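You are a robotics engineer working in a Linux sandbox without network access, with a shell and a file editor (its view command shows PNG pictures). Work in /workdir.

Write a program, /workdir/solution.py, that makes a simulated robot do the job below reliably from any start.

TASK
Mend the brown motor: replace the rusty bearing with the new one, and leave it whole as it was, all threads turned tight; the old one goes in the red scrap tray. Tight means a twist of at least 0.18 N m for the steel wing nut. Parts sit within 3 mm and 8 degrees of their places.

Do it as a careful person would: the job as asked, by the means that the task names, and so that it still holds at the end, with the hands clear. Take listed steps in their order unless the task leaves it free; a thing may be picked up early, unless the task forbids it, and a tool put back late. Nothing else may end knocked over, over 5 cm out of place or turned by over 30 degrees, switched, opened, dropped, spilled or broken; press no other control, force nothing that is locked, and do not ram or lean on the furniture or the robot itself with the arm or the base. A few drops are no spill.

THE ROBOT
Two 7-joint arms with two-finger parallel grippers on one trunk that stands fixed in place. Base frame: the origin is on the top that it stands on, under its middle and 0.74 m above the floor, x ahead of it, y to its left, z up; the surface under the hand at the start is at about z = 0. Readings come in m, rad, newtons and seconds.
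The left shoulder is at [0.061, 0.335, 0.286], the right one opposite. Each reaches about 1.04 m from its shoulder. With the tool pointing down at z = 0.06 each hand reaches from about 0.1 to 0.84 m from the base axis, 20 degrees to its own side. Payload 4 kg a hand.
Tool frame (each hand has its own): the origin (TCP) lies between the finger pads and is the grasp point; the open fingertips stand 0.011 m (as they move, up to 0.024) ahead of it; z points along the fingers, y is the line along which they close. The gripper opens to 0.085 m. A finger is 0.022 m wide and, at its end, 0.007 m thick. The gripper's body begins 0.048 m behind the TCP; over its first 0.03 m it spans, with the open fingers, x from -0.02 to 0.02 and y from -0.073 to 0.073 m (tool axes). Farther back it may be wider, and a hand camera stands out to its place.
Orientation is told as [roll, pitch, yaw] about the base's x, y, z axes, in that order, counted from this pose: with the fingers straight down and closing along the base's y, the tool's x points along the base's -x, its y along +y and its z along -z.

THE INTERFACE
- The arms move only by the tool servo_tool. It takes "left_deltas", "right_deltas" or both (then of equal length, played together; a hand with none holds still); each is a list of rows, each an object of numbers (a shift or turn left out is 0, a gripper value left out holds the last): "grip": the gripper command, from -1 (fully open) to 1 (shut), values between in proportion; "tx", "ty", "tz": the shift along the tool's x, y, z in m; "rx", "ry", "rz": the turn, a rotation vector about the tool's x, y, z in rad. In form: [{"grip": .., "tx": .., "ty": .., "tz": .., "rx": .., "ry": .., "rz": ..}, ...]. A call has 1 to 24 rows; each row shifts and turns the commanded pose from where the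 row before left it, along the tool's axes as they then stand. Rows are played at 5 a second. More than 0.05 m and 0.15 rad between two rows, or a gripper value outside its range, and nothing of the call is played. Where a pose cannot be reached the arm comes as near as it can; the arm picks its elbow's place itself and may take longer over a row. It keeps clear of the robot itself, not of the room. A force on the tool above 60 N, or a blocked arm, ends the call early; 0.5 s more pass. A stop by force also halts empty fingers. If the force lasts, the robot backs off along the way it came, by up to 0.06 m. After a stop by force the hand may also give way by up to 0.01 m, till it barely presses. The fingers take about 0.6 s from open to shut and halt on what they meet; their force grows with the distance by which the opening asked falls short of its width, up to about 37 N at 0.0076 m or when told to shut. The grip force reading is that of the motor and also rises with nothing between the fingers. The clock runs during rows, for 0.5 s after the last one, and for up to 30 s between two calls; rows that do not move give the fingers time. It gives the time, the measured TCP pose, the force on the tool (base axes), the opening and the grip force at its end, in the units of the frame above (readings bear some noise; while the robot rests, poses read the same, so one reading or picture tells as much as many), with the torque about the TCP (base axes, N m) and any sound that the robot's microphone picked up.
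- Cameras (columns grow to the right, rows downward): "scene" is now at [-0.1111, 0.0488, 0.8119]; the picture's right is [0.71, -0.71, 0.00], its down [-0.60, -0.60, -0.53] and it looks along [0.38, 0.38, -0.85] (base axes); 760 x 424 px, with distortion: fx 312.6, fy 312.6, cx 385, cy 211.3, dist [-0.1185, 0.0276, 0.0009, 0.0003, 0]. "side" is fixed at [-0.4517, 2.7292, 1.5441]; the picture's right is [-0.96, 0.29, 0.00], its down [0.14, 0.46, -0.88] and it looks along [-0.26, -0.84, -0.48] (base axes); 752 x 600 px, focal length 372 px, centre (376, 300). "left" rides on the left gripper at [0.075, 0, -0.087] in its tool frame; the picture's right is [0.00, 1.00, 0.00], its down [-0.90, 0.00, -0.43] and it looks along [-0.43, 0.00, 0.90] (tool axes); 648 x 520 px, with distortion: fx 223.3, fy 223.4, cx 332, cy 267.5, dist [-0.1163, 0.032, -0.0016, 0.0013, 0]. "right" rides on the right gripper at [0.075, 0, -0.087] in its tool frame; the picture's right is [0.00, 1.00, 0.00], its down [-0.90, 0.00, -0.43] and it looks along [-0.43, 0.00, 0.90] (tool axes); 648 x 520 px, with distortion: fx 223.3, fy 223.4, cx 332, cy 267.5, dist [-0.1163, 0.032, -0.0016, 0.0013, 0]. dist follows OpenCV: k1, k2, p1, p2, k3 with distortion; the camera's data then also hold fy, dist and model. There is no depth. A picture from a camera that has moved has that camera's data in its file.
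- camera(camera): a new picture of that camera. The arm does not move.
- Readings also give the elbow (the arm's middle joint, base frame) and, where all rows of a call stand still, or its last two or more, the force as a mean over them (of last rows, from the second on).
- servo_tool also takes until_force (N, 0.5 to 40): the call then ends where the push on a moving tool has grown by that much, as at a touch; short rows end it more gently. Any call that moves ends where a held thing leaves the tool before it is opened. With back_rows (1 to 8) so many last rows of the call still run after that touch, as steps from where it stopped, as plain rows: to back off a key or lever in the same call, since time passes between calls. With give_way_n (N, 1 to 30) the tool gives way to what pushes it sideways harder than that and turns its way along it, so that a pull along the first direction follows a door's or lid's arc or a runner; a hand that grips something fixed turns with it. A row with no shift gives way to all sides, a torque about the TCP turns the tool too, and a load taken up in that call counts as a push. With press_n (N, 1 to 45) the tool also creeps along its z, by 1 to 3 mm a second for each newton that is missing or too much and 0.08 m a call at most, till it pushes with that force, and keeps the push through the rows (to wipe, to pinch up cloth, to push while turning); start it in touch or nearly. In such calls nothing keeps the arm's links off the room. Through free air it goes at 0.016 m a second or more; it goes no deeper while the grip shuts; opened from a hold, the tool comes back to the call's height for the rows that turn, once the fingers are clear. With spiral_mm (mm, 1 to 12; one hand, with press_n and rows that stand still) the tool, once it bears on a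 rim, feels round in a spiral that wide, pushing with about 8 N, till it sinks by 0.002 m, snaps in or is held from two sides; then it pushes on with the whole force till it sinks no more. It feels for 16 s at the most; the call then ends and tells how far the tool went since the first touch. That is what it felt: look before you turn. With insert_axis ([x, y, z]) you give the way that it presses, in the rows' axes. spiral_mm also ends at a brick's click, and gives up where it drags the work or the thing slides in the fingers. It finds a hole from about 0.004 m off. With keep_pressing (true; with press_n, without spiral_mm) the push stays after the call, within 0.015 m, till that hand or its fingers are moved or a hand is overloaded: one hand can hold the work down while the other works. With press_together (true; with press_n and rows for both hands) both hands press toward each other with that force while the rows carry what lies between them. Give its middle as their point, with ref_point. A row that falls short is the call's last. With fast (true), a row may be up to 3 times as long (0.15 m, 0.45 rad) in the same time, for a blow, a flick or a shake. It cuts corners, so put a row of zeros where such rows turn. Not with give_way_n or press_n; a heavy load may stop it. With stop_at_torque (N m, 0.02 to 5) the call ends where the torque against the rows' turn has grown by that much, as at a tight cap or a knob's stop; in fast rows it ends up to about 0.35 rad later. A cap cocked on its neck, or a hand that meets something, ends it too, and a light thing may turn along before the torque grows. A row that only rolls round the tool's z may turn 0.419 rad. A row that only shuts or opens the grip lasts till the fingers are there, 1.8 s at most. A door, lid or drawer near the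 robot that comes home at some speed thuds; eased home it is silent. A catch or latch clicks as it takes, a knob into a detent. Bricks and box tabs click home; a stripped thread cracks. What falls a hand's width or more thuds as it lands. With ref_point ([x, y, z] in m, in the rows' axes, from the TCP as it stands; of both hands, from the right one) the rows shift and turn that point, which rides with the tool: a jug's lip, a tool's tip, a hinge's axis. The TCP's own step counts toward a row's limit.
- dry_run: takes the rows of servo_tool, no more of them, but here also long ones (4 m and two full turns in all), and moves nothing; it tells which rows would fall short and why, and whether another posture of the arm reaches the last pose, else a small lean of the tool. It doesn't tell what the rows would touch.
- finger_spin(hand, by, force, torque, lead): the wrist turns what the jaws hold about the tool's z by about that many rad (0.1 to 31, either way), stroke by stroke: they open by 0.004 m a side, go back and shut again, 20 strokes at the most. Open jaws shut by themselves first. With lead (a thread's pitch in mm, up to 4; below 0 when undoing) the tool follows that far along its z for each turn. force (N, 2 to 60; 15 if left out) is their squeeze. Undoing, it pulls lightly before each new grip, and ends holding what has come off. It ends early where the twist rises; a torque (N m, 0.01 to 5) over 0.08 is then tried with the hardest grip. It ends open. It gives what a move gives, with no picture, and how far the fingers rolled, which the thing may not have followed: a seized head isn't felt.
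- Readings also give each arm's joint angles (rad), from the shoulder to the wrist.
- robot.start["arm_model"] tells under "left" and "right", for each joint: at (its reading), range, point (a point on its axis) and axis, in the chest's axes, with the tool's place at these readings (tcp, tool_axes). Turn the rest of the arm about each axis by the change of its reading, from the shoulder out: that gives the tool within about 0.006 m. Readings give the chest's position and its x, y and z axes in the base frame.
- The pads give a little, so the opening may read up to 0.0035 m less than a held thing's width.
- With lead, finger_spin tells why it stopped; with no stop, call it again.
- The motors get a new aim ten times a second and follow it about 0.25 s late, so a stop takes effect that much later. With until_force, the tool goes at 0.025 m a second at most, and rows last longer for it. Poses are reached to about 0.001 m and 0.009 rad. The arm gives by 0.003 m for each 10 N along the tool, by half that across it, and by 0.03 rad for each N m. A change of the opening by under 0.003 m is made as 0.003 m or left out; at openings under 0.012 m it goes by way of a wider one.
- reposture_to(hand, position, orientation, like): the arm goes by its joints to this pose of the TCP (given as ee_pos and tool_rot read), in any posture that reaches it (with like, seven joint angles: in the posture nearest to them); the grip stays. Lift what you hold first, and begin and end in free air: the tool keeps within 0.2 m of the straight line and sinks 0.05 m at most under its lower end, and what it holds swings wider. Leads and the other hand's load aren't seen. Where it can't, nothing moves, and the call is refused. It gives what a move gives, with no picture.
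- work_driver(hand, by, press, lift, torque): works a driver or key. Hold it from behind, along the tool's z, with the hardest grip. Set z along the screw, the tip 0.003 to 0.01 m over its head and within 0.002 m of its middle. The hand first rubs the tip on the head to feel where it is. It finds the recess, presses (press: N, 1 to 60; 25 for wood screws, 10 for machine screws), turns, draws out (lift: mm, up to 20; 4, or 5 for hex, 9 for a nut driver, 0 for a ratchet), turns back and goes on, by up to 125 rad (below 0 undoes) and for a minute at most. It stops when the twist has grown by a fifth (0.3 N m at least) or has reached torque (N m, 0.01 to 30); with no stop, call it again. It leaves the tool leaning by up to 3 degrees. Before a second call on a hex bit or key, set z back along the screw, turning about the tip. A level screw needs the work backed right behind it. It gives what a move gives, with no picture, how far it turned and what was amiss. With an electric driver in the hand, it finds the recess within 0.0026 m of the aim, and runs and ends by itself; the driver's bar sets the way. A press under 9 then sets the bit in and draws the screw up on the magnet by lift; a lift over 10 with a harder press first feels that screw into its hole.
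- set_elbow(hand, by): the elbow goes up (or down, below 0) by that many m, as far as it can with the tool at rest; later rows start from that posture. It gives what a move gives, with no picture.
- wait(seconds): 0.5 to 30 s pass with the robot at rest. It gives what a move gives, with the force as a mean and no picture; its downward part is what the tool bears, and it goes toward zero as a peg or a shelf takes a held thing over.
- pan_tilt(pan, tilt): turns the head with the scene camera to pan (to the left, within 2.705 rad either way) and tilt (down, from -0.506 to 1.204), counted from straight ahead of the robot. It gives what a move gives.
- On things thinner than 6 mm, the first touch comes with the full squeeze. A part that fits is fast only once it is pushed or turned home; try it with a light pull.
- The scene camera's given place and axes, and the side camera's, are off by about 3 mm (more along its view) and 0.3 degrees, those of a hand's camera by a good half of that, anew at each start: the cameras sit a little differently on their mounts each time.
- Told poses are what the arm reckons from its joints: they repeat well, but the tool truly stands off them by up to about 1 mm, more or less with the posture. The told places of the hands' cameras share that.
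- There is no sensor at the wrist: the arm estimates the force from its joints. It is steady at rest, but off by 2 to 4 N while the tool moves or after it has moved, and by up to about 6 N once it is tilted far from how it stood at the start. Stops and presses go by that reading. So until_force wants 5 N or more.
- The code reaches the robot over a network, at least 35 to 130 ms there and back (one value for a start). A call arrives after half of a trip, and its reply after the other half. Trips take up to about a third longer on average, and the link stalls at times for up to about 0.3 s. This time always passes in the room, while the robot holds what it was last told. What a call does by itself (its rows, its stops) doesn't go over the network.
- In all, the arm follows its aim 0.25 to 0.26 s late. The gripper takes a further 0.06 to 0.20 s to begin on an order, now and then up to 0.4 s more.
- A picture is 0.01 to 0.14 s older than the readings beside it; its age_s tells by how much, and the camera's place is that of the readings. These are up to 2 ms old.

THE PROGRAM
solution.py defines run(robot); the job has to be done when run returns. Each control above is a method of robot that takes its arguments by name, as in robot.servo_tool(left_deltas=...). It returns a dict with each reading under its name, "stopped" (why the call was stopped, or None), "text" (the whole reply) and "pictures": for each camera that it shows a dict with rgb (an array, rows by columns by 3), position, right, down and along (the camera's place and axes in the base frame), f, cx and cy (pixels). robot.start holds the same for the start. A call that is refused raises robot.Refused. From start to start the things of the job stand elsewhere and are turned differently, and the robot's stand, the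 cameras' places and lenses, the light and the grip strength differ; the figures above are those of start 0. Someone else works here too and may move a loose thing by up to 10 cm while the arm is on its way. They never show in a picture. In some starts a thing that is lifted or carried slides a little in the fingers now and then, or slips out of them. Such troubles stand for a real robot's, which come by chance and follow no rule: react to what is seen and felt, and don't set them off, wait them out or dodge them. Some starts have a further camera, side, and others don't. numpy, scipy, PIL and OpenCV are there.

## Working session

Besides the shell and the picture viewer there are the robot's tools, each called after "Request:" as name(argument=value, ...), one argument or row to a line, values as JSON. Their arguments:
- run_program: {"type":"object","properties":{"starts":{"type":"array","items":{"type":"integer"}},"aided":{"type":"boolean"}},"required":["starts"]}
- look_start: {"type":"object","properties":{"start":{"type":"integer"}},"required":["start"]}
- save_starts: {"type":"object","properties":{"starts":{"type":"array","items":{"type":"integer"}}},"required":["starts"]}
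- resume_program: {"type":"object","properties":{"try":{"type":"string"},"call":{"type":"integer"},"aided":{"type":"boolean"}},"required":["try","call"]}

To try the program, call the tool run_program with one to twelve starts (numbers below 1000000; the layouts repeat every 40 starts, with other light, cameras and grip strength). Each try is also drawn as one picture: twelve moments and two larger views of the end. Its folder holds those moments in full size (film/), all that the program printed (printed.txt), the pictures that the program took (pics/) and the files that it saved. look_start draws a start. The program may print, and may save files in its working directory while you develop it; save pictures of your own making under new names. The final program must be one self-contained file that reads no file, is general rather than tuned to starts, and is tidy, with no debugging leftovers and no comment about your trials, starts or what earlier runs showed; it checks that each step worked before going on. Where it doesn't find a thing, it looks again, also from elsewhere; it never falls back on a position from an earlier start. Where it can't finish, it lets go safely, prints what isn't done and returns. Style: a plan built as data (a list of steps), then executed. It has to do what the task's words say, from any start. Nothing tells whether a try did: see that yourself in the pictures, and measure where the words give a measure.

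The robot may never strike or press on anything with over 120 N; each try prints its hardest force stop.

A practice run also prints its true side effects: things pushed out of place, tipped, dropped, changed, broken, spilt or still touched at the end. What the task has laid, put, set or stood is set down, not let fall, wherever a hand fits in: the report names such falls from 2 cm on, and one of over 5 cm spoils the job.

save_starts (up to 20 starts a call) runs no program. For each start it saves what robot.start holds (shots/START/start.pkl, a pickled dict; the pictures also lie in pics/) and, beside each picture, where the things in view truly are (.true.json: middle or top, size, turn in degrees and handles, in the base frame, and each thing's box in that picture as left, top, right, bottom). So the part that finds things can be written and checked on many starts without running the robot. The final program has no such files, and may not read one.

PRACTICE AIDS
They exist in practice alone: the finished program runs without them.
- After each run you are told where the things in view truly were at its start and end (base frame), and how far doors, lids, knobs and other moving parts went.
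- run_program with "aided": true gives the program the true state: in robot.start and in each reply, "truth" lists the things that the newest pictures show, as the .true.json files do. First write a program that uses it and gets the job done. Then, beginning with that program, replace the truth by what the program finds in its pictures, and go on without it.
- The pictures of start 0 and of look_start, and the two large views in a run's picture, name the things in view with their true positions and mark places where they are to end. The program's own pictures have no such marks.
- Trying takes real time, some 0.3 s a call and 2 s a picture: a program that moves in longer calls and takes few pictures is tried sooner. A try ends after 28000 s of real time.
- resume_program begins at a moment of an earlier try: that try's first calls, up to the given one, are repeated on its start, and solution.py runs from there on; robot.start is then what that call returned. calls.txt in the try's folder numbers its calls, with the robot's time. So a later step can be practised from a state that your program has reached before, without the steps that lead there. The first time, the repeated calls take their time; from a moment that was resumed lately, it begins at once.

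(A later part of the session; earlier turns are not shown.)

```bash
cd /workdir; ls; wc -l src/*; ls runs | tail -20
```

```text
all.txt
body.py
brief.sh
build.sh
dev
lg.sh
lib0.py
mont.py
ops.sh
pics
runs
sec.sh
shots
solution.py
src
src_bak4
src_bak5
src_bak6
src_bak7
src_bak8
start0
tr.py
v
  481 src/a_vision.py
  205 src/b_hand.py
  914 src/c_job.py
  102 src/z_dev.py
 1702 total
029_start214
029_start219
029_start222
029_start223
029_start228
029_start229
029_start230
029_start234
029_start236
029_start238
030_start242
030_start250
030_start252
030_start253
030_start257
030_start259
030_start262
030_start268
030_start269
030_start270
```

```bash
cd /workdir; cat src/a_vision.py
```

```text
"""Mend the brown motor: swap its rusty bearing for the new one and close it up tight.

The left arm does the work, guided by its hand camera and by touch.
Lengths are in metres, angles in radians, places in the base frame.
"""
from collections import namedtuple
from dataclasses import dataclass, field
from itertools import islice, product

import cv2
import numpy as np
from scipy.ndimage import gaussian_filter
from scipy.optimize import least_squares
from scipy.spatial.transform import Rotation

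UP = np.array([0.0, 0.0, 1.0])
THIRD = 2 * np.pi / 3

# ------------------------------------------------------------------ geometry


def polar(radius, angle):
    angle = np.asarray(angle, float)
    return radius * np.stack([np.cos(angle), np.sin(angle), 0 * angle], -1)


def at_height(point, z):
    return np.array([point[0], point[1], z])


def apart(a, b):
    """Distance seen from above."""
    return np.linalg.norm(np.asarray(a)[..., :2] - np.asarray(b)[..., :2], axis=-1)


def way(start, end):
    """The level direction from start to end."""
    return at_height(end - start, 0) / apart(start, end)


def angle_of(direction):
    return np.arctan2(direction[1], direction[0])


def nearest_alike(angle, near, period):
    return angle + period * np.round((near - angle) / period)


def tilt_of(axis):
    return np.arccos(np.clip(axis[2], -1, 1))


def plane_axes(axis):
    first = np.cross([0.0, 1.0, 0.0], axis)
    first /= np.linalg.norm(first)
    return first, np.cross(axis, first)


def plane_grid(centre, axis, count, step):
    first, second = plane_axes(axis)
    line = np.arange(-count, count + 1) * step
    return centre + line[None, :, None] * first + line[:, None, None] * second


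def leaning(tilt, heading):
    """The rotation that tips an upright thing toward heading and lays its x axis across that way."""
    return Rotation.from_euler("xz", [tilt, heading + np.pi / 2])


def rounds(*circles):
    """Points on circles, each a radius and a height, about the z axis."""
    return np.vstack([polar(radius, np.arange(24) * np.pi / 12) + height * UP for radius, height in circles])


def leaning_axes(tilts, count):
    return [np.cos(tilt) * UP + polar(np.sin(tilt), side)
            for tilt in tilts for side in np.arange(count) * 2 * np.pi / count]


# ------------------------------------------------------------------ what the things are like

BOARD_TOP = 0.009
BOARD_MIDDLE = np.array([0.0, -0.015])      # along and across the board, from the motor's axis
BOARD_HALF = np.array([0.35, 0.17])
BOARD_COLOUR = np.array([180.0, 148.0, 95.0])
TRAY_SIDE, TRAY_FLOOR, TRAY_RIM = 0.11, 0.013, 0.031
MOTOR_RADIUS, FLANGE_HEIGHT, SHAFT_TOP = 0.096, 0.046, 0.13
DOME_RADIUS, STATOR_RADIUS, STATOR_TOP = 0.048, 0.057, 0.0555
STUD_CIRCLE, STUD_TOP = 0.0864, 0.0648
THREAD_PITCH, THREAD_LENGTH = 0.001, 0.006
WING = np.array([(radius, side, height) for side in (-1.5, 1.5) for radius, height in (
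    (6, 2.5), (10, 4), (13, 8), (14.5, 13), (14.3, 17), (12, 18), (8.8, 14), (6, 8))]) / 1000

# A round thing is found by the mean of a picture feature over rings about its axis (bands),
# and measured by the circles at which a feature rises or falls outward (edges).
Band = namedtuple("Band", "feature inner outer weight")
Edge = namedtuple("Edge", "feature radius height rise")
Pose = namedtuple("Pose", "foot axis score heading", defaults=[0.0])
# A thing that can lie on its side is also found by its shape: the convex solids that make it up,
# the feature in which it stands out, and the tilts at which it can rest.
# Its waist is the height over the foot, and the width, at which it is then taken.
Shape = namedtuple("Shape", "solids feature tilts waist width reversible", defaults=[False])


@dataclass(frozen=True, eq=False)
class Kind:
    radius: float
    outline: tuple          # radii and heights of cylinders that hold it
    face: float             # height over the foot of the plane in which the bands lie
    bands: tuple = ()
    edges: tuple = ()
    shape: Shape = None
    seat: float = 0.0       # height of the foot in the whole motor
    entry: float = 0.0      # height of the foot at which it meets its shaft or stud
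    hang: float = 0.0       # how far under the TCP the foot is held
    width: float = 0.0      # between the pads
    gap: float = 0.0        # opening with which the fingers pass it
    squeeze: float = 0.0    # opening asked for to hold it


MOTOR = Kind(
    radius=MOTOR_RADIUS, outline=((MOTOR_RADIUS, STUD_TOP), (0.008, SHAFT_TOP)), face=0.0, seat=0.0484,
    bands=(Band("light", 0.057, 0.065, 1), Band("light", 0.068, 0.080, -1)),
    edges=(Edge("blue", 0.0660, 0.0, -1), Edge("blue", 0.0559, 0.0, 1)))
COVER = Kind(
    radius=MOTOR_RADIUS, outline=((MOTOR_RADIUS, 0.018), (0.048, 0.036), (0.025, 0.048)),
    face=0.0171, seat=0.048, entry=0.086,
    hang=0.052, width=0.045, gap=0.07,
    bands=(Band("green", 0.0485, 0.052, 1), Band("green", 0.036, 0.046, -0.5),
           Band("green", 0.055, 0.090, -0.8), Band("green", 0.099, 0.106, 0.3)),
    edges=(Edge("gold", 0.0479, 0.0173, 1), Edge("gold", 0.0525, 0.0170, -1),
           Edge("gold", 0.0958, 0.0029, 1)))
CANOPY = Kind(
    radius=0.0275, outline=((0.0275, 0.024),), face=0.024, seat=0.096, entry=SHAFT_TOP,
    hang=0.032, width=0.053, gap=0.075, squeeze=0.045,
    bands=(Band("light", 0.025, 0.027, 1), Band("light", 0.029, 0.034, -0.7),
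           Band("light", 0.018, 0.023, -0.3)),
    edges=(Edge("blue", 0.02726, 0.0242, -1), Edge("blue", 0.02474, 0.0242, 1)),
    shape=Shape([rounds((0.0175, 0), (0.0275, 0.024))], "pale", (0, 1.18, np.pi), 0.022, 0.053))
NEW_BEARING = Kind(
    radius=0.0175, outline=((0.0175, 0.011),), face=0.011, seat=0.068, entry=SHAFT_TOP,
    hang=0.025, width=0.034, gap=0.05,
    bands=(Band("light", 0.0080, 0.0102, 0.5), Band("light", 0.0113, 0.0136, -1),
           Band("light", 0.0147, 0.0168, 0.5),
           Band("grey", 0.008, 0.017, 0.5), Band("grey", 0.020, 0.025, -0.5)),
    edges=(Edge("blue", 0.01408, 0.0109, 1), Edge("blue", 0.01075, 0.0109, -1)),
    shape=Shape([rounds((0.0175, 0), (0.0175, 0.011))], "pale", (0, np.pi / 2), 0.0055, 0.034, True))
RUSTY_BEARING = Kind(
    radius=0.0175, outline=((0.0175, 0.011),), face=0.011, seat=0.068, entry=SHAFT_TOP,
    hang=0.024, width=0.034, gap=0.05,
    bands=(Band("rust", 0.011, 0.0175, 0.6), Band("rust", 0.0175, 0.022, -0.6)),
    shape=NEW_BEARING.shape._replace(feature="rust"))
NUT = Kind(
    radius=0.0145, outline=((0.0145, 0.018),), face=0.008, seat=0.051, entry=STUD_TOP,
    hang=0.0245, width=0.0125, gap=0.024,
    shape=Shape([rounds((0.00635, 0), (0.00635, 0.008)), WING, WING * [-1, 1, 1]],
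                "pale", (0, 2.06), 0.014, 0.029))
STUD_OR_NUT_BANDS = (Band("grey", 0.0, 0.005, 1), Band("grey", 0.007, 0.011, -1))
STUD_BANDS = (Band("grey", 0.0, 0.0028, 1), Band("grey", 0.0028, 0.0055, -1))
HOLE_BANDS = (Band("green", 0.0, 0.0032, 1), Band("green", 0.0036, 0.0065, -1))
CLEAR_BANDS, CLEAR_SHAPE = 0.2, 0.5         # scores from which a thing counts as seen

# ------------------------------------------------------------------ pictures


class View:
    """A picture of the hand camera, with its colours balanced and its mount error taken out."""

    FINGER_SLOPE = 0.085    # the fingers stand in the picture below this ray

    def __init__(self, picture, mount, gains):
        self.rgb = (picture["rgb"] * gains).astype(np.float32)
        self.told_place = np.array(picture["position"], float)
        self.told_axes = Rotation.from_matrix(
            np.column_stack([picture["right"], picture["down"], picture["along"]])).as_matrix()
        self.focal = np.array([picture["f"], picture.get("fy", picture["f"])])
        self.middle = np.array([picture["cx"], picture["cy"]])
        self.lens = picture.get("dist", np.zeros(5))
        self.shows_hand = False
        self.motor = None       # where known, its flange hides what lies under it
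        self.remount(mount)
        red, green, blue = np.log(cv2.GaussianBlur(self.rgb, (0, 0), 0.5) + 8).transpose(2, 0, 1)
        self.features = {
            "rgb": self.rgb,
            "blue": self.rgb[..., 2].copy(),
            "gold": self.rgb[..., 1] - 0.9 * self.rgb[..., 2],
            "light": blue.copy(),
            "grey": blue - red,
            "pale": np.clip((0.41 - np.hypot(np.maximum(red - green, 2.5 * (green - red)), green - blue)) / 0.2, 0, 1),
            "red": red - green,
            "yellow": green - blue,
            "green": 2 * green - red - blue,
            "crimson": np.clip((red + blue - 2 * green - 0.25) / 0.12, 0, 1),
            "rust": np.clip(np.minimum(red - green - 0.3, green - blue - 0.2) / 0.3, 0, 1),
        }

    def remount(self, mount):
        self.place = self.told_place + self.told_axes @ mount[:3]
        self.axes = self.told_axes @ Rotation.from_rotvec(mount[3:]).as_matrix()

    def rays(self, points):
        local = (points - self.place) @ self.axes
        return np.clip(local / np.maximum(local[..., 2:], 1e-3), -4, 4)

    def pixels(self, points):
        x, y, _ = np.moveaxis(self.rays(points), -1, 0)
        k1, k2, p1, p2, k3 = self.lens
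        r2 = x * x + y * y
        radial = 1 + r2 * (k1 + r2 * (k2 + r2 * k3))
        bent = np.stack([x * radial + 2 * p1 * x * y + p2 * (r2 + 2 * x * x),
                         y * radial + 2 * p2 * x * y + p1 * (r2 + 2 * y * y)], -1)
        return (bent * self.focal + self.middle).astype(np.float32)

    def sees(self, points):
        pixels = self.pixels(points)
        inside = np.all((pixels > 2) & (pixels < np.array(self.rgb.shape[1::-1]) - 3), -1)
        if self.motor is not None:
            share = (FLANGE_HEIGHT - points[..., 2:]) / (self.place[2] - points[..., 2:])
            inside &= (share[..., 0] < 0) | (apart(points + share * (self.place - points), self.motor) > MOTOR_RADIUS)
        return inside & (self.shows_hand | (self.rays(points)[..., 1] < self.FINGER_SLOPE))

    def sample(self, feature, points):
        return cv2.remap(self.features[feature], self.pixels(points), None, cv2.INTER_CUBIC)

    def pixel_size(self, point):
        return np.linalg.norm(point - self.place) / self.focal[0]

    def band_scores(self, bands, centre, axis, span, step):
        """The points of a plane about centre, and how well the bands fit about each."""
        pad = int(max(band.outer for band in bands) / step) + 2
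        points = plane_grid(centre, axis, int(span / step) + pad, step)
        seen = self.sees(points).astype(np.float32)
        radius = np.hypot(*np.mgrid[-pad:pad + 1, -pad:pad + 1]) * step
        samples = {name: self.sample(name, points) * seen for name in {b.feature for b in bands}}
        scores, shown = 0, True
        for band in bands:
            ring = (np.clip((radius - band.inner) / step + 0.5, 0, 1)
                    * np.clip((band.outer - radius) / step + 0.5, 0, 1))
            ring /= ring.sum()
            share = cv2.filter2D(seen, -1, ring)
            mean = cv2.filter2D(samples[band.feature], -1, ring) / np.maximum(share, 0.01)
            scores, shown = scores + band.weight * mean, shown & (share > 0.6)
        return points[pad:-pad, pad:-pad], (scores * shown)[pad:-pad, pad:-pad]

    def shadow(self, solids, centre, count, step):
        """What solids hide of a level grid about centre."""
        mask = np.zeros((2 * count + 1, 2 * count + 1), np.uint8)
        for solid in solids:
            ways = solid - self.place
            hits = self.place + ways * (centre[2] - self.place[2]) / ways[:, 2:]
            corners = np.round(16 * ((hits - centre)[:, :2] / step + count)).astype(np.int32)
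            cv2.fillConvexPoly(mask, cv2.convexHull(corners), 1, shift=4)
        return mask

    def trace(self, edge, foot, axis, reach, count):
        """The rays to an edge, looked for within reach of where it should be."""
        centre = foot + edge.height * axis
        step = self.pixel_size(centre) / 3
        radii = edge.radius + np.arange(-reach - 6 * step, reach + 6 * step, step)
        spokes = polar(1, np.arange(3 * count) * THIRD / count)[:, :2] @ np.array(plane_axes(axis))
        profiles = self.sample(edge.feature, centre + spokes[:, None] * radii[:, None])
        profiles = gaussian_filter(profiles, (1.2, 2), mode=("wrap", "nearest"))[::3]
        slopes, radii = edge.rise * np.gradient(profiles, axis=1)[:, 5:-5], radii[5:-5]
        best = np.clip(slopes.argmax(1), 1, len(radii) - 2)
        before, peak, after = (slopes[np.arange(count), best + k] for k in (-1, 0, 1))
        shift = 0.5 * (before - after) / np.minimum(before - 2 * peak + after, -1e-9)
        points = centre + spokes[::3] * (radii[best] + step * np.clip(shift, -1, 1))[:, None]
        sharp = (peak >= np.maximum(before, after)) & (peak > 0.25 * np.percentile(peak, 75))
        return self.rays(points[sharp & (peak > 0) & self.sees(points)])

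    def misses(self, rays, edge, foot, axis):
        """By how many pixels the rays miss the edge."""
        centre = foot + edge.height * axis
        ways = rays @ self.axes.T
        hits = self.place + ways * (((centre - self.place) @ axis) / (ways @ axis))[:, None]
        return (np.linalg.norm(hits - centre, axis=1) - edge.radius) / self.pixel_size(centre)


def best_match(views, bands, face, near, span, step, heights=None, axes=(UP,), allowed=None):
    """The pose about near at which the bands fit all views best."""
    best = Pose(np.array(near, float), UP, -np.inf)
    for height in [near[2]] if heights is None else heights:
        for axis in axes:
            centre = at_height(near, height + face)
            maps = [view.band_scores(bands, centre, axis, span, step) for view in views]
            feet, scores = maps[0][0] - face * axis, np.mean([m[1] for m in maps], 0)
            if allowed is not None:
                scores = np.where(allowed(feet), scores, -np.inf)
            index = np.unravel_index(scores.argmax(), scores.shape)
            if scores[index] > best.score:
                best = Pose(feet[index], axis, float(scores[index]))
    return best


def match_leaning(views, kind, near, span):
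    """The pose about near of a large round thing that may lean far, from the board up to the shaft's top."""
    pose = best_match(views, kind.bands, kind.face, near, span, 0.004, np.arange(0.01, SHAFT_TOP, 0.012),
                      leaning_axes((0.15, 0.35, 0.55, 0.75), 12))
    for size in (1, 1, 0.5, 0.25):
        middle, steps = pose.foot + kind.face * (pose.axis - UP), size * np.array([-1, 0, 1])
        turns = Rotation.from_rotvec(list(product(0.1 * steps, 0.1 * steps, [0])))
        pose = best_match(views, kind.bands, kind.face, middle, 0.006, 0.0015, middle[2] + 0.005 * steps,
                          turns.apply(pose.axis))
    return pose


def match_shape(view, kind, near, span, step, stances):
    """The best of some tilts and headings for a thing that rests at near's height, and its place."""
    shape, best = kind.shape, Pose(near, UP, -np.inf)
    centre = near + kind.face * UP
    count, pad = int(span / step), int((1.3 * kind.radius + 0.004) / step)
    points = plane_grid(centre, UP, count + pad, step)
    sample = view.sample(shape.feature, points) * view.sees(points)
    brim = cv2.getStructuringElement(cv2.MORPH_ELLIPSE, (2 * int(0.003 / step) + 1,) * 2)
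    for tilt, heading in stances:
        turn = leaning(tilt, heading)
        solids = [turn.apply(solid) for solid in shape.solids]
        corners = np.vstack(solids)
        foot = near - at_height(corners.mean(0), corners[:, 2].min())
        inside = view.shadow([solid + foot for solid in solids], centre, pad, step)
        around = cv2.dilate(inside, brim) - inside
        template = inside / inside.sum() - around / max(around.sum(), 1)
        scores = cv2.matchTemplate(sample, template.astype(np.float32), cv2.TM_CCORR)
        row, column = np.unravel_index(scores.argmax(), scores.shape)
        if scores[row, column] > best.score:
            best = Pose(foot + step * np.array([column - count, row - count, 0]), turn.apply(UP),
                        float(scores[row, column]), heading)
    return best


def shape_middle(kind, pose):
    """The point under the middle of a thing, at the height on which it rests."""
    corners = pose.foot + leaning(tilt_of(pose.axis), pose.heading).apply(np.vstack(kind.shape.solids))
    return at_height(corners.mean(0), corners[:, 2].min())


def fit_shape(view, kind, near, span, tilts=None):
    """The pose of a thing that rests at near's height, in whichever way it can."""
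    stances = product(tilts or kind.shape.tilts, np.arange(24) * np.pi / 12)
    rough = match_shape(view, kind, near, span, kind.radius / 20, stances)
    stances = product([tilt_of(rough.axis)], rough.heading + np.arange(-0.2, 0.21, 0.025))
    return match_shape(view, kind, shape_middle(kind, rough), 0.002, kind.radius / 70, stances)


def fit_edges(views, edges, pose, freedoms, count=90):
    """Refine a pose in its first freedoms of x, y, z and two tilts.

    The score is the share of the circles that was seen where the pose has them.
    """
    def posed(change):
        change = np.r_[change, np.zeros(6 - freedoms)]
        return pose.foot + change[:3], Rotation.from_rotvec(30 * change[3:]).apply(pose.axis)

    def misses(change):
        foot, axis = posed(change)
        return np.concatenate([view.misses(rays, edge, foot, axis) for view, edge, rays in traces])

    change = np.zeros(freedoms)
    for reach in (0.002, 0.0013, 0.001):
        traces = [(view, edge, view.trace(edge, *posed(change), reach, count))
                  for view in views for edge in edges]
        if sum(len(rays) for _, _, rays in traces) < 20:
            return pose._replace(score=0.0)
        change = least_squares(misses, change, loss="cauchy", f_scale=0.4, x_scale=0.001).x
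    return Pose(*posed(change), np.sum(np.abs(misses(change)) < 0.6) / (count * len(traces)))


def fit_mount(views, foot, mount):
    """The camera's mount error and the motor's place, from views of the closed motor."""
    traces = []
    for view in views:
        rough = best_match([view], COVER.bands, COVER.face, foot, 0.02, 0.001)
        own = fit_edges([view], COVER.edges, rough, 3)
        traces += [(view, edge, view.trace(edge, own.foot, UP, 0.001, 90)) for edge in COVER.edges]

    def misses(values):
        for view in views:
            view.remount(values[:6])
        centre = at_height(values[6:], COVER.seat)
        return np.concatenate([view.misses(rays, edge, centre, UP) for view, edge, rays in traces]
                              + [values[:3] / 0.007, values[3:6] / 0.005])

    values = np.r_[mount, foot[:2]]
    for scale in (3.0, 0.5):
        values = least_squares(misses, values, loss="cauchy", f_scale=scale, x_scale=0.001).x
    return values[:6], at_height(values[6:], 0), np.median(np.abs(misses(values)))


def threefold_angle(view, bands, centre, axis=UP):
    """The angle of three like spots on the stud circle, and how clearly they show."""
    step = 0.0004
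    _, scores = view.band_scores(bands, centre, axis, STUD_CIRCLE + 0.003, step)
    angles = np.arange(0, THIRD, 0.0005)
    spots = polar(STUD_CIRCLE / step, angles + THIRD * np.arange(3)[:, None])[..., :2]
    along = cv2.remap(scores, (spots + len(scores) // 2).astype(np.float32), None, cv2.INTER_CUBIC)
    total = np.clip(along, 0, None).sum(0)
    return angles[total.argmax()], total.max() - np.median(total)


def find_tray(view, near, span):
    """The middle of the red tray's floor, or None."""
    step = 0.002
    points = plane_grid(at_height(near, (TRAY_RIM + TRAY_FLOOR) / 2), UP, int(span / step), step)
    seen = view.sees(points).astype(np.float32)
    sample = view.sample("crimson", points) * seen
    offsets = plane_grid(np.zeros(3), UP, int(0.9 * TRAY_SIDE / step), step)
    best, middle = 0.5, None
    for angle in np.arange(0, np.pi / 2, 0.05):
        beyond = np.abs(offsets @ polar(1, [angle, angle + np.pi / 2]).T).max(-1) - TRAY_SIDE / 2
        inside, around = (ring / ring.sum() for ring in (beyond < 0, np.abs(beyond - 0.006) < 0.006))
        scores = cv2.filter2D(sample, -1, inside - around) * (cv2.filter2D(seen, -1, inside) > 0.9)
        if scores.max() > best:
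            best, middle = scores.max(), at_height(points.reshape(-1, 3)[scores.argmax()], TRAY_FLOOR)
    return middle


class Board:
    """The board that carries the motor, and a map of where it is bare."""

    STEP = 0.002

    def __init__(self, motor, views):
        """Turn the board's outline about the motor till it fits the wood in the views."""
        self.motor = at_height(motor, BOARD_TOP)
        self.points = plane_grid(self.motor, UP, int(0.42 / self.STEP), self.STEP)
        self.bare = np.zeros(self.points.shape[:2], bool)
        points = self.points[::2, ::2]
        votes = 0
        for view in views:
            light = view.sample("light", points) > np.log(0.85 * BOARD_COLOUR[2])
            votes += view.sees(points) * ((light & self.looks_bare(view, points)) - 0.5)
        fits = {}
        for self.angle in np.radians(np.arange(0, 360, 0.5)):
            fits[self.angle] = votes[self.inset(points) > 0].sum()
        self.angle = max(fits, key=fits.get)

    @staticmethod
    def looks_bare(view, points):
        red, yellow = -np.diff(np.log(BOARD_COLOUR + 8))
        return ((np.abs(gaussian_filter(view.sample("red", points), 1) - red) < 0.1)
                & (np.abs(gaussian_filter(view.sample("yellow", points), 1) - yellow) < 0.13))

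    def point(self, along, across):
        return self.motor + polar(along, self.angle) + polar(across, self.angle + np.pi / 2)

    def inset(self, points):
        """How far inside the board's outline the points lie."""
        local = (points - self.motor) @ polar(1, [self.angle, self.angle + np.pi / 2]).T
        return np.min(BOARD_HALF - np.abs(local - BOARD_MIDDLE), -1)

    def update(self, view):
        below = apart(self.points, view.place) < 0.75 * (view.place[2] - BOARD_TOP)
        fresh = below & view.sees(self.points)
        self.bare[fresh] = self.looks_bare(view, self.points)[fresh]

    def room(self, discs, but=None):
        """For each map point, the distance to the nearest disc or thing seen on the board."""
        free = self.bare | (self.inset(self.points) < 0.008)
        if but is not None:
            free |= apart(self.points, but[0]) < but[1]
        for centre, radius in discs:
            free &= apart(self.points, centre) > radius
        return cv2.distanceTransform(free.astype(np.uint8), cv2.DIST_L2, 5) * self.STEP

    def read(self, grid, points):
        cells = np.round((points - self.points[0, 0])[..., :2] / self.STEP).astype(int)
        cells = np.clip(cells, 0, len(grid) - 1)
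        return grid[cells[..., 1], cells[..., 0]]


def find_motor(view, near, span):
    """The closed motor's place and the gains that balance the colours by the board round it."""
    rough = best_match([view], COVER.bands, COVER.face, at_height(near, COVER.seat), span, 0.002)
    pose = fit_edges([view], COVER.edges, rough, 3)
    if pose.score < 0.3 or abs(pose.foot[2] - COVER.seat) > 0.015:
        return None, None
    around = at_height(pose.foot, BOARD_TOP) + np.stack(
        [polar(radius, np.arange(0, 2 * np.pi, 0.05)) for radius in (0.125, 0.135, 0.145)])
    colour = np.median(view.sample("rgb", around)[view.sees(around)], 0)
    return at_height(pose.foot, 0), BOARD_COLOUR / colour
```

```bash
cd /workdir; cat src/b_hand.py; cat src/z_dev.py; cat dev/chaos.py; cat build.sh brief.sh sec.sh dev/ed.py
```

```text
# ------------------------------------------------------------------ the arm


class Setback(Exception):
    """A step did not go as it should. It may be begun anew."""


class Hand:
    """The left hand, fingers down, and its camera."""

    FULL_OPENING = 0.085
    FINGER_TIP = 0.024                      # ahead of the TCP, at the most
    FINGER_WIDTH, FINGER_LINK = 0.022, 0.057
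    CAMERA_OUT = 0.075                      # along the tool's x
    ROW_SHIFT, ROW_TURN, ROW_ROLL = 0.045, 0.14, 0.41
    WRIST_REACH = (0.262, 0.712)            # from the shoulder
    EASY_POSTURE = [0.0, 0.5, 0.0, 1.3, 0.0, 1.4, 0.0]
    DOWN = np.diag([-1.0, 1.0, -1.0])
    ROW_KEYS = ("tx", "ty", "tz", "rx", "ry", "rz")
    # How finely the arm follows its aim: sideways, in height, in tilt and in yaw.
    GRAIN = ((slice(0, 2), 0.0008), (slice(2, 3), 0.0008), (slice(3, 5), 0.009), (slice(5, 6), 0.0065))

    def __init__(self, robot):
        self.robot, self.reading = robot, robot.start
        model = robot.start["arm_model"]["left"]
        self.shoulder = np.add(robot.start["chest position"], model["point"][1])
        self.length = np.linalg.norm(np.subtract(model["point"][5], model["tcp"]))
        self.easy_yaw = self.reading["left_tool_rot"][2] + self.wrist
        self.mount, self.gains = np.zeros(6), np.ones(3)
        self.aim, self.aim_axes = self.place, self.axes

    @property
    def place(self):
        return np.array(self.reading["left_ee_pos"])

    @property
    def axes(self):
        return Rotation.from_euler("xyz", self.reading["left_tool_rot"]).as_matrix() @ self.DOWN

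    @property
    def wrist(self):
        return self.reading["left_joint angles"][6]

    @property
    def yaw(self):
        return nearest_alike(self.reading["left_tool_rot"][2], self.easy_yaw - self.wrist, 2 * np.pi)

    @property
    def middle_yaw(self):
        """The yaw with the wrist in the middle of its range, as the arm now stands."""
        return self.yaw + self.wrist

    @property
    def wound_up(self):
        """Whether the shoulder has gone over to the side on which it runs out of travel."""
        swivel, pitch = self.reading["left_joint angles"][:2]
        return abs(swivel) > (1.9 if pitch < -0.1 else 2.7)

    @property
    def opening(self):
        return self.reading["left_opening"]

    @property
    def outline(self):
        """Radii about the tool's axis, and how far under the TCP the hand comes within each."""
        jaw = self.opening / 2
        return [(jaw + 0.016, self.FINGER_TIP), (jaw + 0.04, 0.0), (0.075, -0.045), (0.1, -0.065)]

    @property
    def twist(self):
        """The torque against a clockwise turn."""
        return self.reading["left_moment"][2]

    def back_for(self, yaw, lean):
        """From the TCP to the wrist, with the tool leaning toward its camera by lean."""
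        return self.length * (np.cos(lean) * UP - polar(np.sin(lean), yaw))

    def spare_reach(self, wrists):
        reach = np.linalg.norm(wrists - self.shoulder, axis=-1)
        return np.minimum(reach - self.WRIST_REACH[0], self.WRIST_REACH[1] - reach)

    def axes_for(self, place, yaw, lean=0.0, approach=0.0):
        """The tool's axes, swung to or from the shoulder by the least with which the arm gets there."""
        angles = sorted(np.arange(-100, 101) * 0.005, key=abs)
        swings = Rotation.from_rotvec(np.outer(angles, np.cross(UP, way(self.shoulder, place))))
        wrists = place + swings.apply(self.back_for(yaw, lean))
        reached = np.minimum(self.spare_reach(wrists), self.spare_reach(wrists + approach)) > 0
        return (swings[reached.argmax()] * Rotation.from_euler("yz", [-lean, yaw])).as_matrix() @ self.DOWN

    def tip_at(self, opening):
        """How far the fingertips stand ahead of the TCP."""
        return self.FINGER_TIP - self.FINGER_LINK + np.sqrt(self.FINGER_LINK ** 2 - (opening / 2 - 0.0055) ** 2)

    def rows_through(self, poses, step=ROW_SHIFT, turn_step=ROW_TURN):
        """Rows from the present aim through the given places and axes."""
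        place, axes, rows = self.aim, self.aim_axes, []
        for goal, goal_axes in poses:
            turn = Rotation.from_matrix(axes.T @ goal_axes).as_rotvec()
            count = 1 + int(max(np.linalg.norm(goal - place) / step, np.linalg.norm(turn) / turn_step))
            for _ in range(count):
                values = np.r_[axes.T @ (goal - place), turn] / count
                rows.append(dict(zip(self.ROW_KEYS, values.tolist())))
                axes = axes @ Rotation.from_rotvec(turn / count).as_matrix()
            place = goal
        return rows

    def reaches(self, poses):
        """Whether the arm can go through the poses without meeting its limits or the robot."""
        rows = self.rows_through(poses, np.inf, np.inf)
        return "would fall short:" not in self.robot.dry_run(left_deltas=rows)["text"]

    def roll_rows(self, turn, step=ROW_ROLL):
        """Rows that add this turn to the yaw."""
        count = 1 + int(abs(turn) / step)
        return [{"rz": float(-turn / count)}] * count

    def grip_row(self, opening):
        return {"grip": 1 - 2 * opening / self.FULL_OPENING}

    def follow(self, rows):
        """Carry the aim along rows just played; where the tool is further off than its grain, trust the tool."""
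        for row in rows:
            values = np.array([row.get(key, 0.0) for key in self.ROW_KEYS])
            self.aim = self.aim + self.aim_axes @ values[:3]
            self.aim_axes = self.aim_axes @ Rotation.from_rotvec(values[3:]).as_matrix()
        lead = np.r_[self.aim - self.place, Rotation.from_matrix(self.aim_axes @ self.axes.T).as_rotvec()]
        for group, grain in self.GRAIN:
            size = np.linalg.norm(lead[group])
            if size > grain:
                lead[group] *= 0.0 if size > 3 * grain else 0.5 * grain / size
        self.aim, self.aim_axes = self.place + lead[:3], Rotation.from_rotvec(lead[3:]).as_matrix() @ self.axes

    def play(self, rows, **options):
        """Play rows; tell whether they were stopped on the way."""
        for first in range(0, len(rows), 24):
            self.reading = self.robot.servo_tool(left_deltas=rows[first:first + 24], **options)
            self.follow(rows[first:first + 24])
            if self.reading["stopped"]:
                return True
        return False

    def go(self, rows):
        """Play rows that nothing should stop."""
        if self.play(rows):
            raise Setback(self.reading["stopped"])

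    def settle(self, place, axes):
        """Take out what is left of the way to a pose."""
        for _ in range(4):
            there = np.allclose(self.aim, place, atol=1e-4) and np.allclose(self.aim_axes, axes, atol=1e-3)
            if there or np.linalg.norm(self.reading["left_ft_force"]) > 10:
                break
            self.go(self.rows_through([(place, axes)]) + [{}])
        if np.linalg.norm(place - self.place) > 0.003:
            raise Setback("the arm does not get to its place")

    def unwind(self, yaw):
        """Go back to an easy posture, high in free air."""
        height = 0.33
        self.play(self.rows_to_height(max(height, self.aim[2]), 0.025))
        place = at_height(self.shoulder + 0.45 * way(self.shoulder, self.place), height)
        self.reading = self.robot.reposture_to(hand="left", position=place.tolist(),
                                               orientation=[0.0, 0.0, float(yaw)], like=self.EASY_POSTURE)
        self.aim, self.aim_axes = self.place, self.axes

    def turn_to(self, yaw):
        self.go(self.roll_rows(yaw - self.yaw) + [{}])

    def rows_to_height(self, z, step):
        return self.rows_through([(at_height(self.aim, z), self.aim_axes)], step)

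    def rise_to(self, z, step=ROW_SHIFT):
        if z > self.aim[2] + 0.001:
            self.go(self.rows_to_height(z, step))

    def feel_toward(self, place, step, force, within=np.inf):
        """Go straight to a place, or till something bears; tell whether it does.

        The force is only an estimate: a touch that is not within some way of the place has to come twice.
        """
        for _ in range(6):
            before = self.place
            touched = self.play(self.rows_through([(place, self.aim_axes)], step) + [{}], until_force=force)
            left, gone = np.linalg.norm([place - self.place, before - self.place], axis=1)
            if not touched or left < within or gone < 0.002:
                break
        return touched

    def feel_down(self, z, step, force=6, within=np.inf):
        return self.feel_toward(at_height(self.aim, z), step, force, within)

    def feel_round(self):
        """Let a held part that bears on the shaft's end find its way onto it."""
        self.play([{}] * 6, press_n=8, spiral_mm=4)

    def grip(self, opening):
        self.go([self.grip_row(opening)])

    def wait(self, seconds):
        self.reading = self.robot.wait(seconds=seconds)

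    def view(self):
        self.wait(0.5)
        return View(self.robot.camera(camera="left")["pictures"]["left"], self.mount, self.gains)



# ================= dev logging (not part of the final program)
import builtins, pickle, time, traceback, os
_log = open('log.txt', 'w')
_state = {'n': 0, 'pic': 0, 'truth': {}, 'job': None}
def _f(x):
    if isinstance(x, Pose): return f'P({_f(x.foot)} t{np.degrees(tilt_of(x.axis * np.sign(x.axis[2]))):.1f}@{np.degrees(np.arctan2(x.axis[1], x.axis[0])):.0f} s{x.score:.2f} h{np.degrees(x.heading):.0f})'
    if isinstance(x, Part): return x.name
    if isinstance(x, Kind): return '.'
    if isinstance(x, View): return f'v{x.n}'
    if isinstance(x, np.ndarray) and x.shape == (3,): return '[' + ' '.join(f'{v*1e3:.1f}' for v in x) + ']'
    if isinstance(x, np.ndarray) and x.size > 6: return '.'
    if isinstance(x, (tuple, list)): return '(' + ' '.join(_f(v) for v in x) + ')' if len(x) < 7 and not (x and isinstance(x[0], (Band, Edge))) else '.'
    if isinstance(x, (float, np.floating)): return f'{x:.4f}'
    if callable(x): return '.'
    return str(x)
def log(*a): builtins.print(*a, file=_log, flush=True)
def print(*a):
    log('!!', *a); builtins.print(*[str(x)[:110] for x in a])
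class _Proxy:
    def __init__(s, r): s.r = r; s.start = r.start; s.Refused = r.Refused; s.note(r.start)
    def note(s, rep):
        out = []
        tcp = np.array(rep['left_ee_pos'])
        for i, t in enumerate(rep.get('truth') or []):
            if 'centre' not in t or 'tilt' not in t or 'board' in t['name'] or 'coil' in t['name'] or 'shirt' in t['name']: continue
            c = np.array(t['centre']); key = t['name']
            L = _state['truth'].setdefault(key, [])
            if key == 'steel wing nut' and len(L) < 3 and all(np.linalg.norm(c - o[0]) > 0.03 for o in L) or not L:
                L.append([c, t['tilt'], c - tcp, t['yaw']]); continue
            o = min(L, key=lambda o: min(np.linalg.norm(c - o[0]), np.linalg.norm(c - tcp - o[2]) + 0.001))
            moved = np.abs(c - o[0]).max() > 0.0011 or abs(t['tilt'] - o[1]) > 1.5
            relm = np.abs(c - tcp - o[2]).max() > 0.0016 or abs(t['tilt'] - o[1]) > 1.5
            if moved and relm or ('motor' in key and 'cover' not in key and abs(t['yaw'] - o[3]) > 0.5):
                out.append(f"{key.split()[0][:3]+key.split()[-1][:3]}{_f(c)}t{t['tilt']}y{t['yaw']:.0f} rel{_f(c - tcp)}")
            if moved or abs(t['yaw'] - o[3]) > 0.5: o[0], o[1], o[3] = c, t['tilt'], t['yaw']
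            o[2] = c - tcp
        return ' T:' + ' '.join(out) if out else ''
    def __getattr__(s, name):
        def call(**kw):
            t0 = time.time()
            rep = _state['chaos'](s.r, name, kw) if 'chaos' in _state else getattr(s.r, name)(**kw)
            _state['n'] += 1
            if name == 'dry_run':
                log(f"  #{_state['n']} DRY {rep['text'][:150]!r}"); return rep
            if name == 'camera':
                _state['pic'] += 1
                h = _state['job'].hand
                rep = {**h.reading, **rep}
                pic = dict(rep['pictures'][kw['camera']], tcp=rep['left_ee_pos'], rot=rep['left_tool_rot'], opening=rep['left_opening'], truth=rep.get('truth'), mount=h.mount, gains=h.gains)
                pic['png'] = cv2.imencode('.png', pic.pop('rgb'))[1]
                pickle.dump(pic, open(f"v{_state['pic']}.pkl", 'wb'))
                log(f"  #{_state['n']} PIC v{_state['pic']}" + s.note(rep))
                return rep
            if name == 'wait' and kw['seconds'] == 0.5:
                t = s.note(rep)
                if t: log(t)
                return rep
            rows = kw.get('left_deltas', [])
            opt = ' '.join(f'{k[:6]}={v}' for k, v in kw.items() if k != 'left_deltas')
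            extra = [x[:90] for x in rep['text'].split('\n') if x and not x.startswith(('left_', 'right_', 'chest', 'head', 'time', 'pictures', 'left joints allow', 'stopped', 'truth', 'stops so far'))]
            st = rep['stopped'] or ''
            st = 'TOUCH' if 'changed by as much' in st else st[:90]
            r = rep['left_tool_rot']
            log(f"  #{_state['n']} {rep['time']:.0f}s {len(rows)}r {opt} {_f(np.array(rep['left_ee_pos']))} r{r[0]*1e3:.0f},{r[1]*1e3:.0f},{r[2]:.3f} F{rep['left_ft_force'][0]:.0f},{rep['left_ft_force'][1]:.0f},{rep['left_ft_force'][2]:.0f} M{rep['left_moment'][2]:.2f} o{rep['left_opening']*1e3:.1f} J{','.join(f'{a:.1f}' for a in np.array(rep['left_joint angles'])[[0, 1, 2, 6]])} {st} {extra or ''}" + s.note(rep))
            return rep
        return call
def _wrap(owner, name, before=False):
    fn = owner[name] if isinstance(owner, dict) else getattr(owner, name)
    def w(*a, **k):
        args = ' '.join(_f(x) for x in a if not isinstance(x, (Job, Hand)))
        if before: log(f' >{name} {args}')
        r = fn(*a, **k)
        if not before: log(f' ={name} {args} -> {_f(r)}')
        return r
    if isinstance(owner, dict): owner[name] = w
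    else: setattr(owner, name, w)
_vi = View.__init__
def _vinit(s, *a): _vi(s, *a); s.n = _state['pic']
View.__init__ = _vinit
for _n in ('fit_edges', 'best_match', 'fit_mount', 'threefold_angle', 'fit_shape', 'find_tray', 'match_leaning'): _wrap(globals(), _n)
for _n in ('free_spot', 'grip_yaw', 'comes_free', 'hemmed_in'): _wrap(Job, _n)
for _n in ('close_on', 'lay_down', 'locate', 'hold_over_shaft', 'slide_home', 'recover', 'pull_tight', 'pinch', 'stand_up', 'draw_out'): _wrap(Job, _n, True)
_wrap(Hand, 'settle', True); _wrap(Hand, 'unwind', True)
_ji = Job.__init__
def _jinit(s, robot): _ji(s, robot); _state['job'] = s
Job.__init__ = _jinit
_co = carry_out
def carry_out(robot, job, step):
    log(f"STEP {step.text} at call {_state['n']} cpu {time.process_time():.0f}")
    st = {k: v for k, v in job.__dict__.items() if k not in ('hand', 'board', 'parts', 'load', 'load_pose')}
    st.update(feet={n: p.foot for n, p in job.parts.items()}, mount=job.hand.mount, gains=job.hand.gains, easy=job.hand.easy_yaw, board=job.board and job.board.__dict__['angle'], call=_state['n'])
    pickle.dump(st, open(f'state{PLAN.index(step)}.pkl', 'wb'))
    return _co(robot, job, step)
_run = run
def run(robot):
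    t0 = time.time()
    try: _run(_Proxy(robot))
    except Exception:
        log(traceback.format_exc()); builtins.print(traceback.format_exc()[-500:])
    log('real', time.time() - t0)


# ---- dev: let carried parts fall at random moments, to exercise the recovery
_rng = np.random.default_rng(int.from_bytes(os.urandom(4), 'little'))
_c = {'load': None, 'left': None, 'count': 0, 'done': set()}
_P = {'cover': 0.15, 'canopy': 0.25, 'rusty': 0.9, 'new': 0.6, 'nut': 0.35}
def _chaos(r, name, kw):
    job = _state['job']; load = job and job.load
    if load is not _c['load']:
        _c['load'], _c['left'] = load, None
        if load:
            key = (load.name, job.on_motor(load.foot))
            p = [v for k, v in _P.items() if k in load.name][0]
            if key not in _c['done'] and _c['count'] < 5 and _rng.random() < p:
                _c['left'] = int(_rng.integers(7, 20) if key[1] else _rng.integers(8, 30))
            _c['done'].add(key)
    rows = kw.get('left_deltas')
    if name != 'servo_tool' or _c['left'] is None or len(kw) > 1 or any('grip' in x for x in rows):
        return getattr(r, name)(**kw)
    if _c['left'] >= len(rows):
        _c['left'] -= len(rows); return r.servo_tool(**kw)
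    k = _c['left']; _c['left'] = None; _c['count'] += 1
    new = [dict(x) for x in rows[:k + 3]]
    new[k].update(job.hand.grip_row(job.hand.opening + 0.006))
    r.servo_tool(left_deltas=new); _state['n'] += 1
    rep = dict(r.servo_tool(left_deltas=[job.hand.grip_row(load.kind.squeeze)]))
    rep['stopped'] = 'CHAOS: the held thing left the tool'
    log('CHAOS', load.name, 'row', k, _f(np.array(rep['left_ee_pos'])))
    return rep
_state['chaos'] = _chaos
#!/bin/bash
cd /workdir
cat src/a_vision.py src/b_hand.py src/c_job.py > solution.py
[ "$1" = dev ] && cat src/z_dev.py >> solution.py
[ -n "$2" ] && cat "$2" >> solution.py
python3 -c "import ast;ast.parse(open('solution.py').read())" && wc -l solution.py
#!/bin/bash
# brief.sh run : steps, recovery ops and truth changes
grep -E '^STEP|^!!|^DROP|^READY|^UNDER|>pinch|>stand_up|>draw_out|hemmed.*True|CHAOS|T:' runs/$1/log.txt | sed -E 's/^  #([0-9]+) .* T:/   #\1 T:/; s/ rel\[[^]]*\]//g; s/\.0([] ])/\1/g; s/ at call//; s/ cpu.*//; s/first wing nut/nut/' | cut -c1-${2:-130}
#!/bin/bash
# sec.sh run pattern [maxlines] : log of one step
awk -v p="$2" '/^STEP/{on=($0~p)} on' runs/$1/log.txt | cut -c1-${4:-190} | head -${3:-200}
class F:
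    def __init__(s,n): s.p='/workdir/src/'+n+'.py'; s.s=open(s.p).read()
    def sub(s,a,b):
        assert s.s.count(a)==1,(s.s.count(a),a); s.s=s.s.replace(a,b); s.w()
    def between(s,a,b,new):
        assert s.s.count(a)==1,(s.s.count(a),a)
        i=s.s.index(a); j=s.s.index(b,i+1); s.s=s.s[:i]+new+s.s[j:]; s.w()
    def w(s): open(s.p,'w').write(s.s)
V,H,J,D=F('a_vision'),F('b_hand'),F('c_job'),F('z_dev')
```

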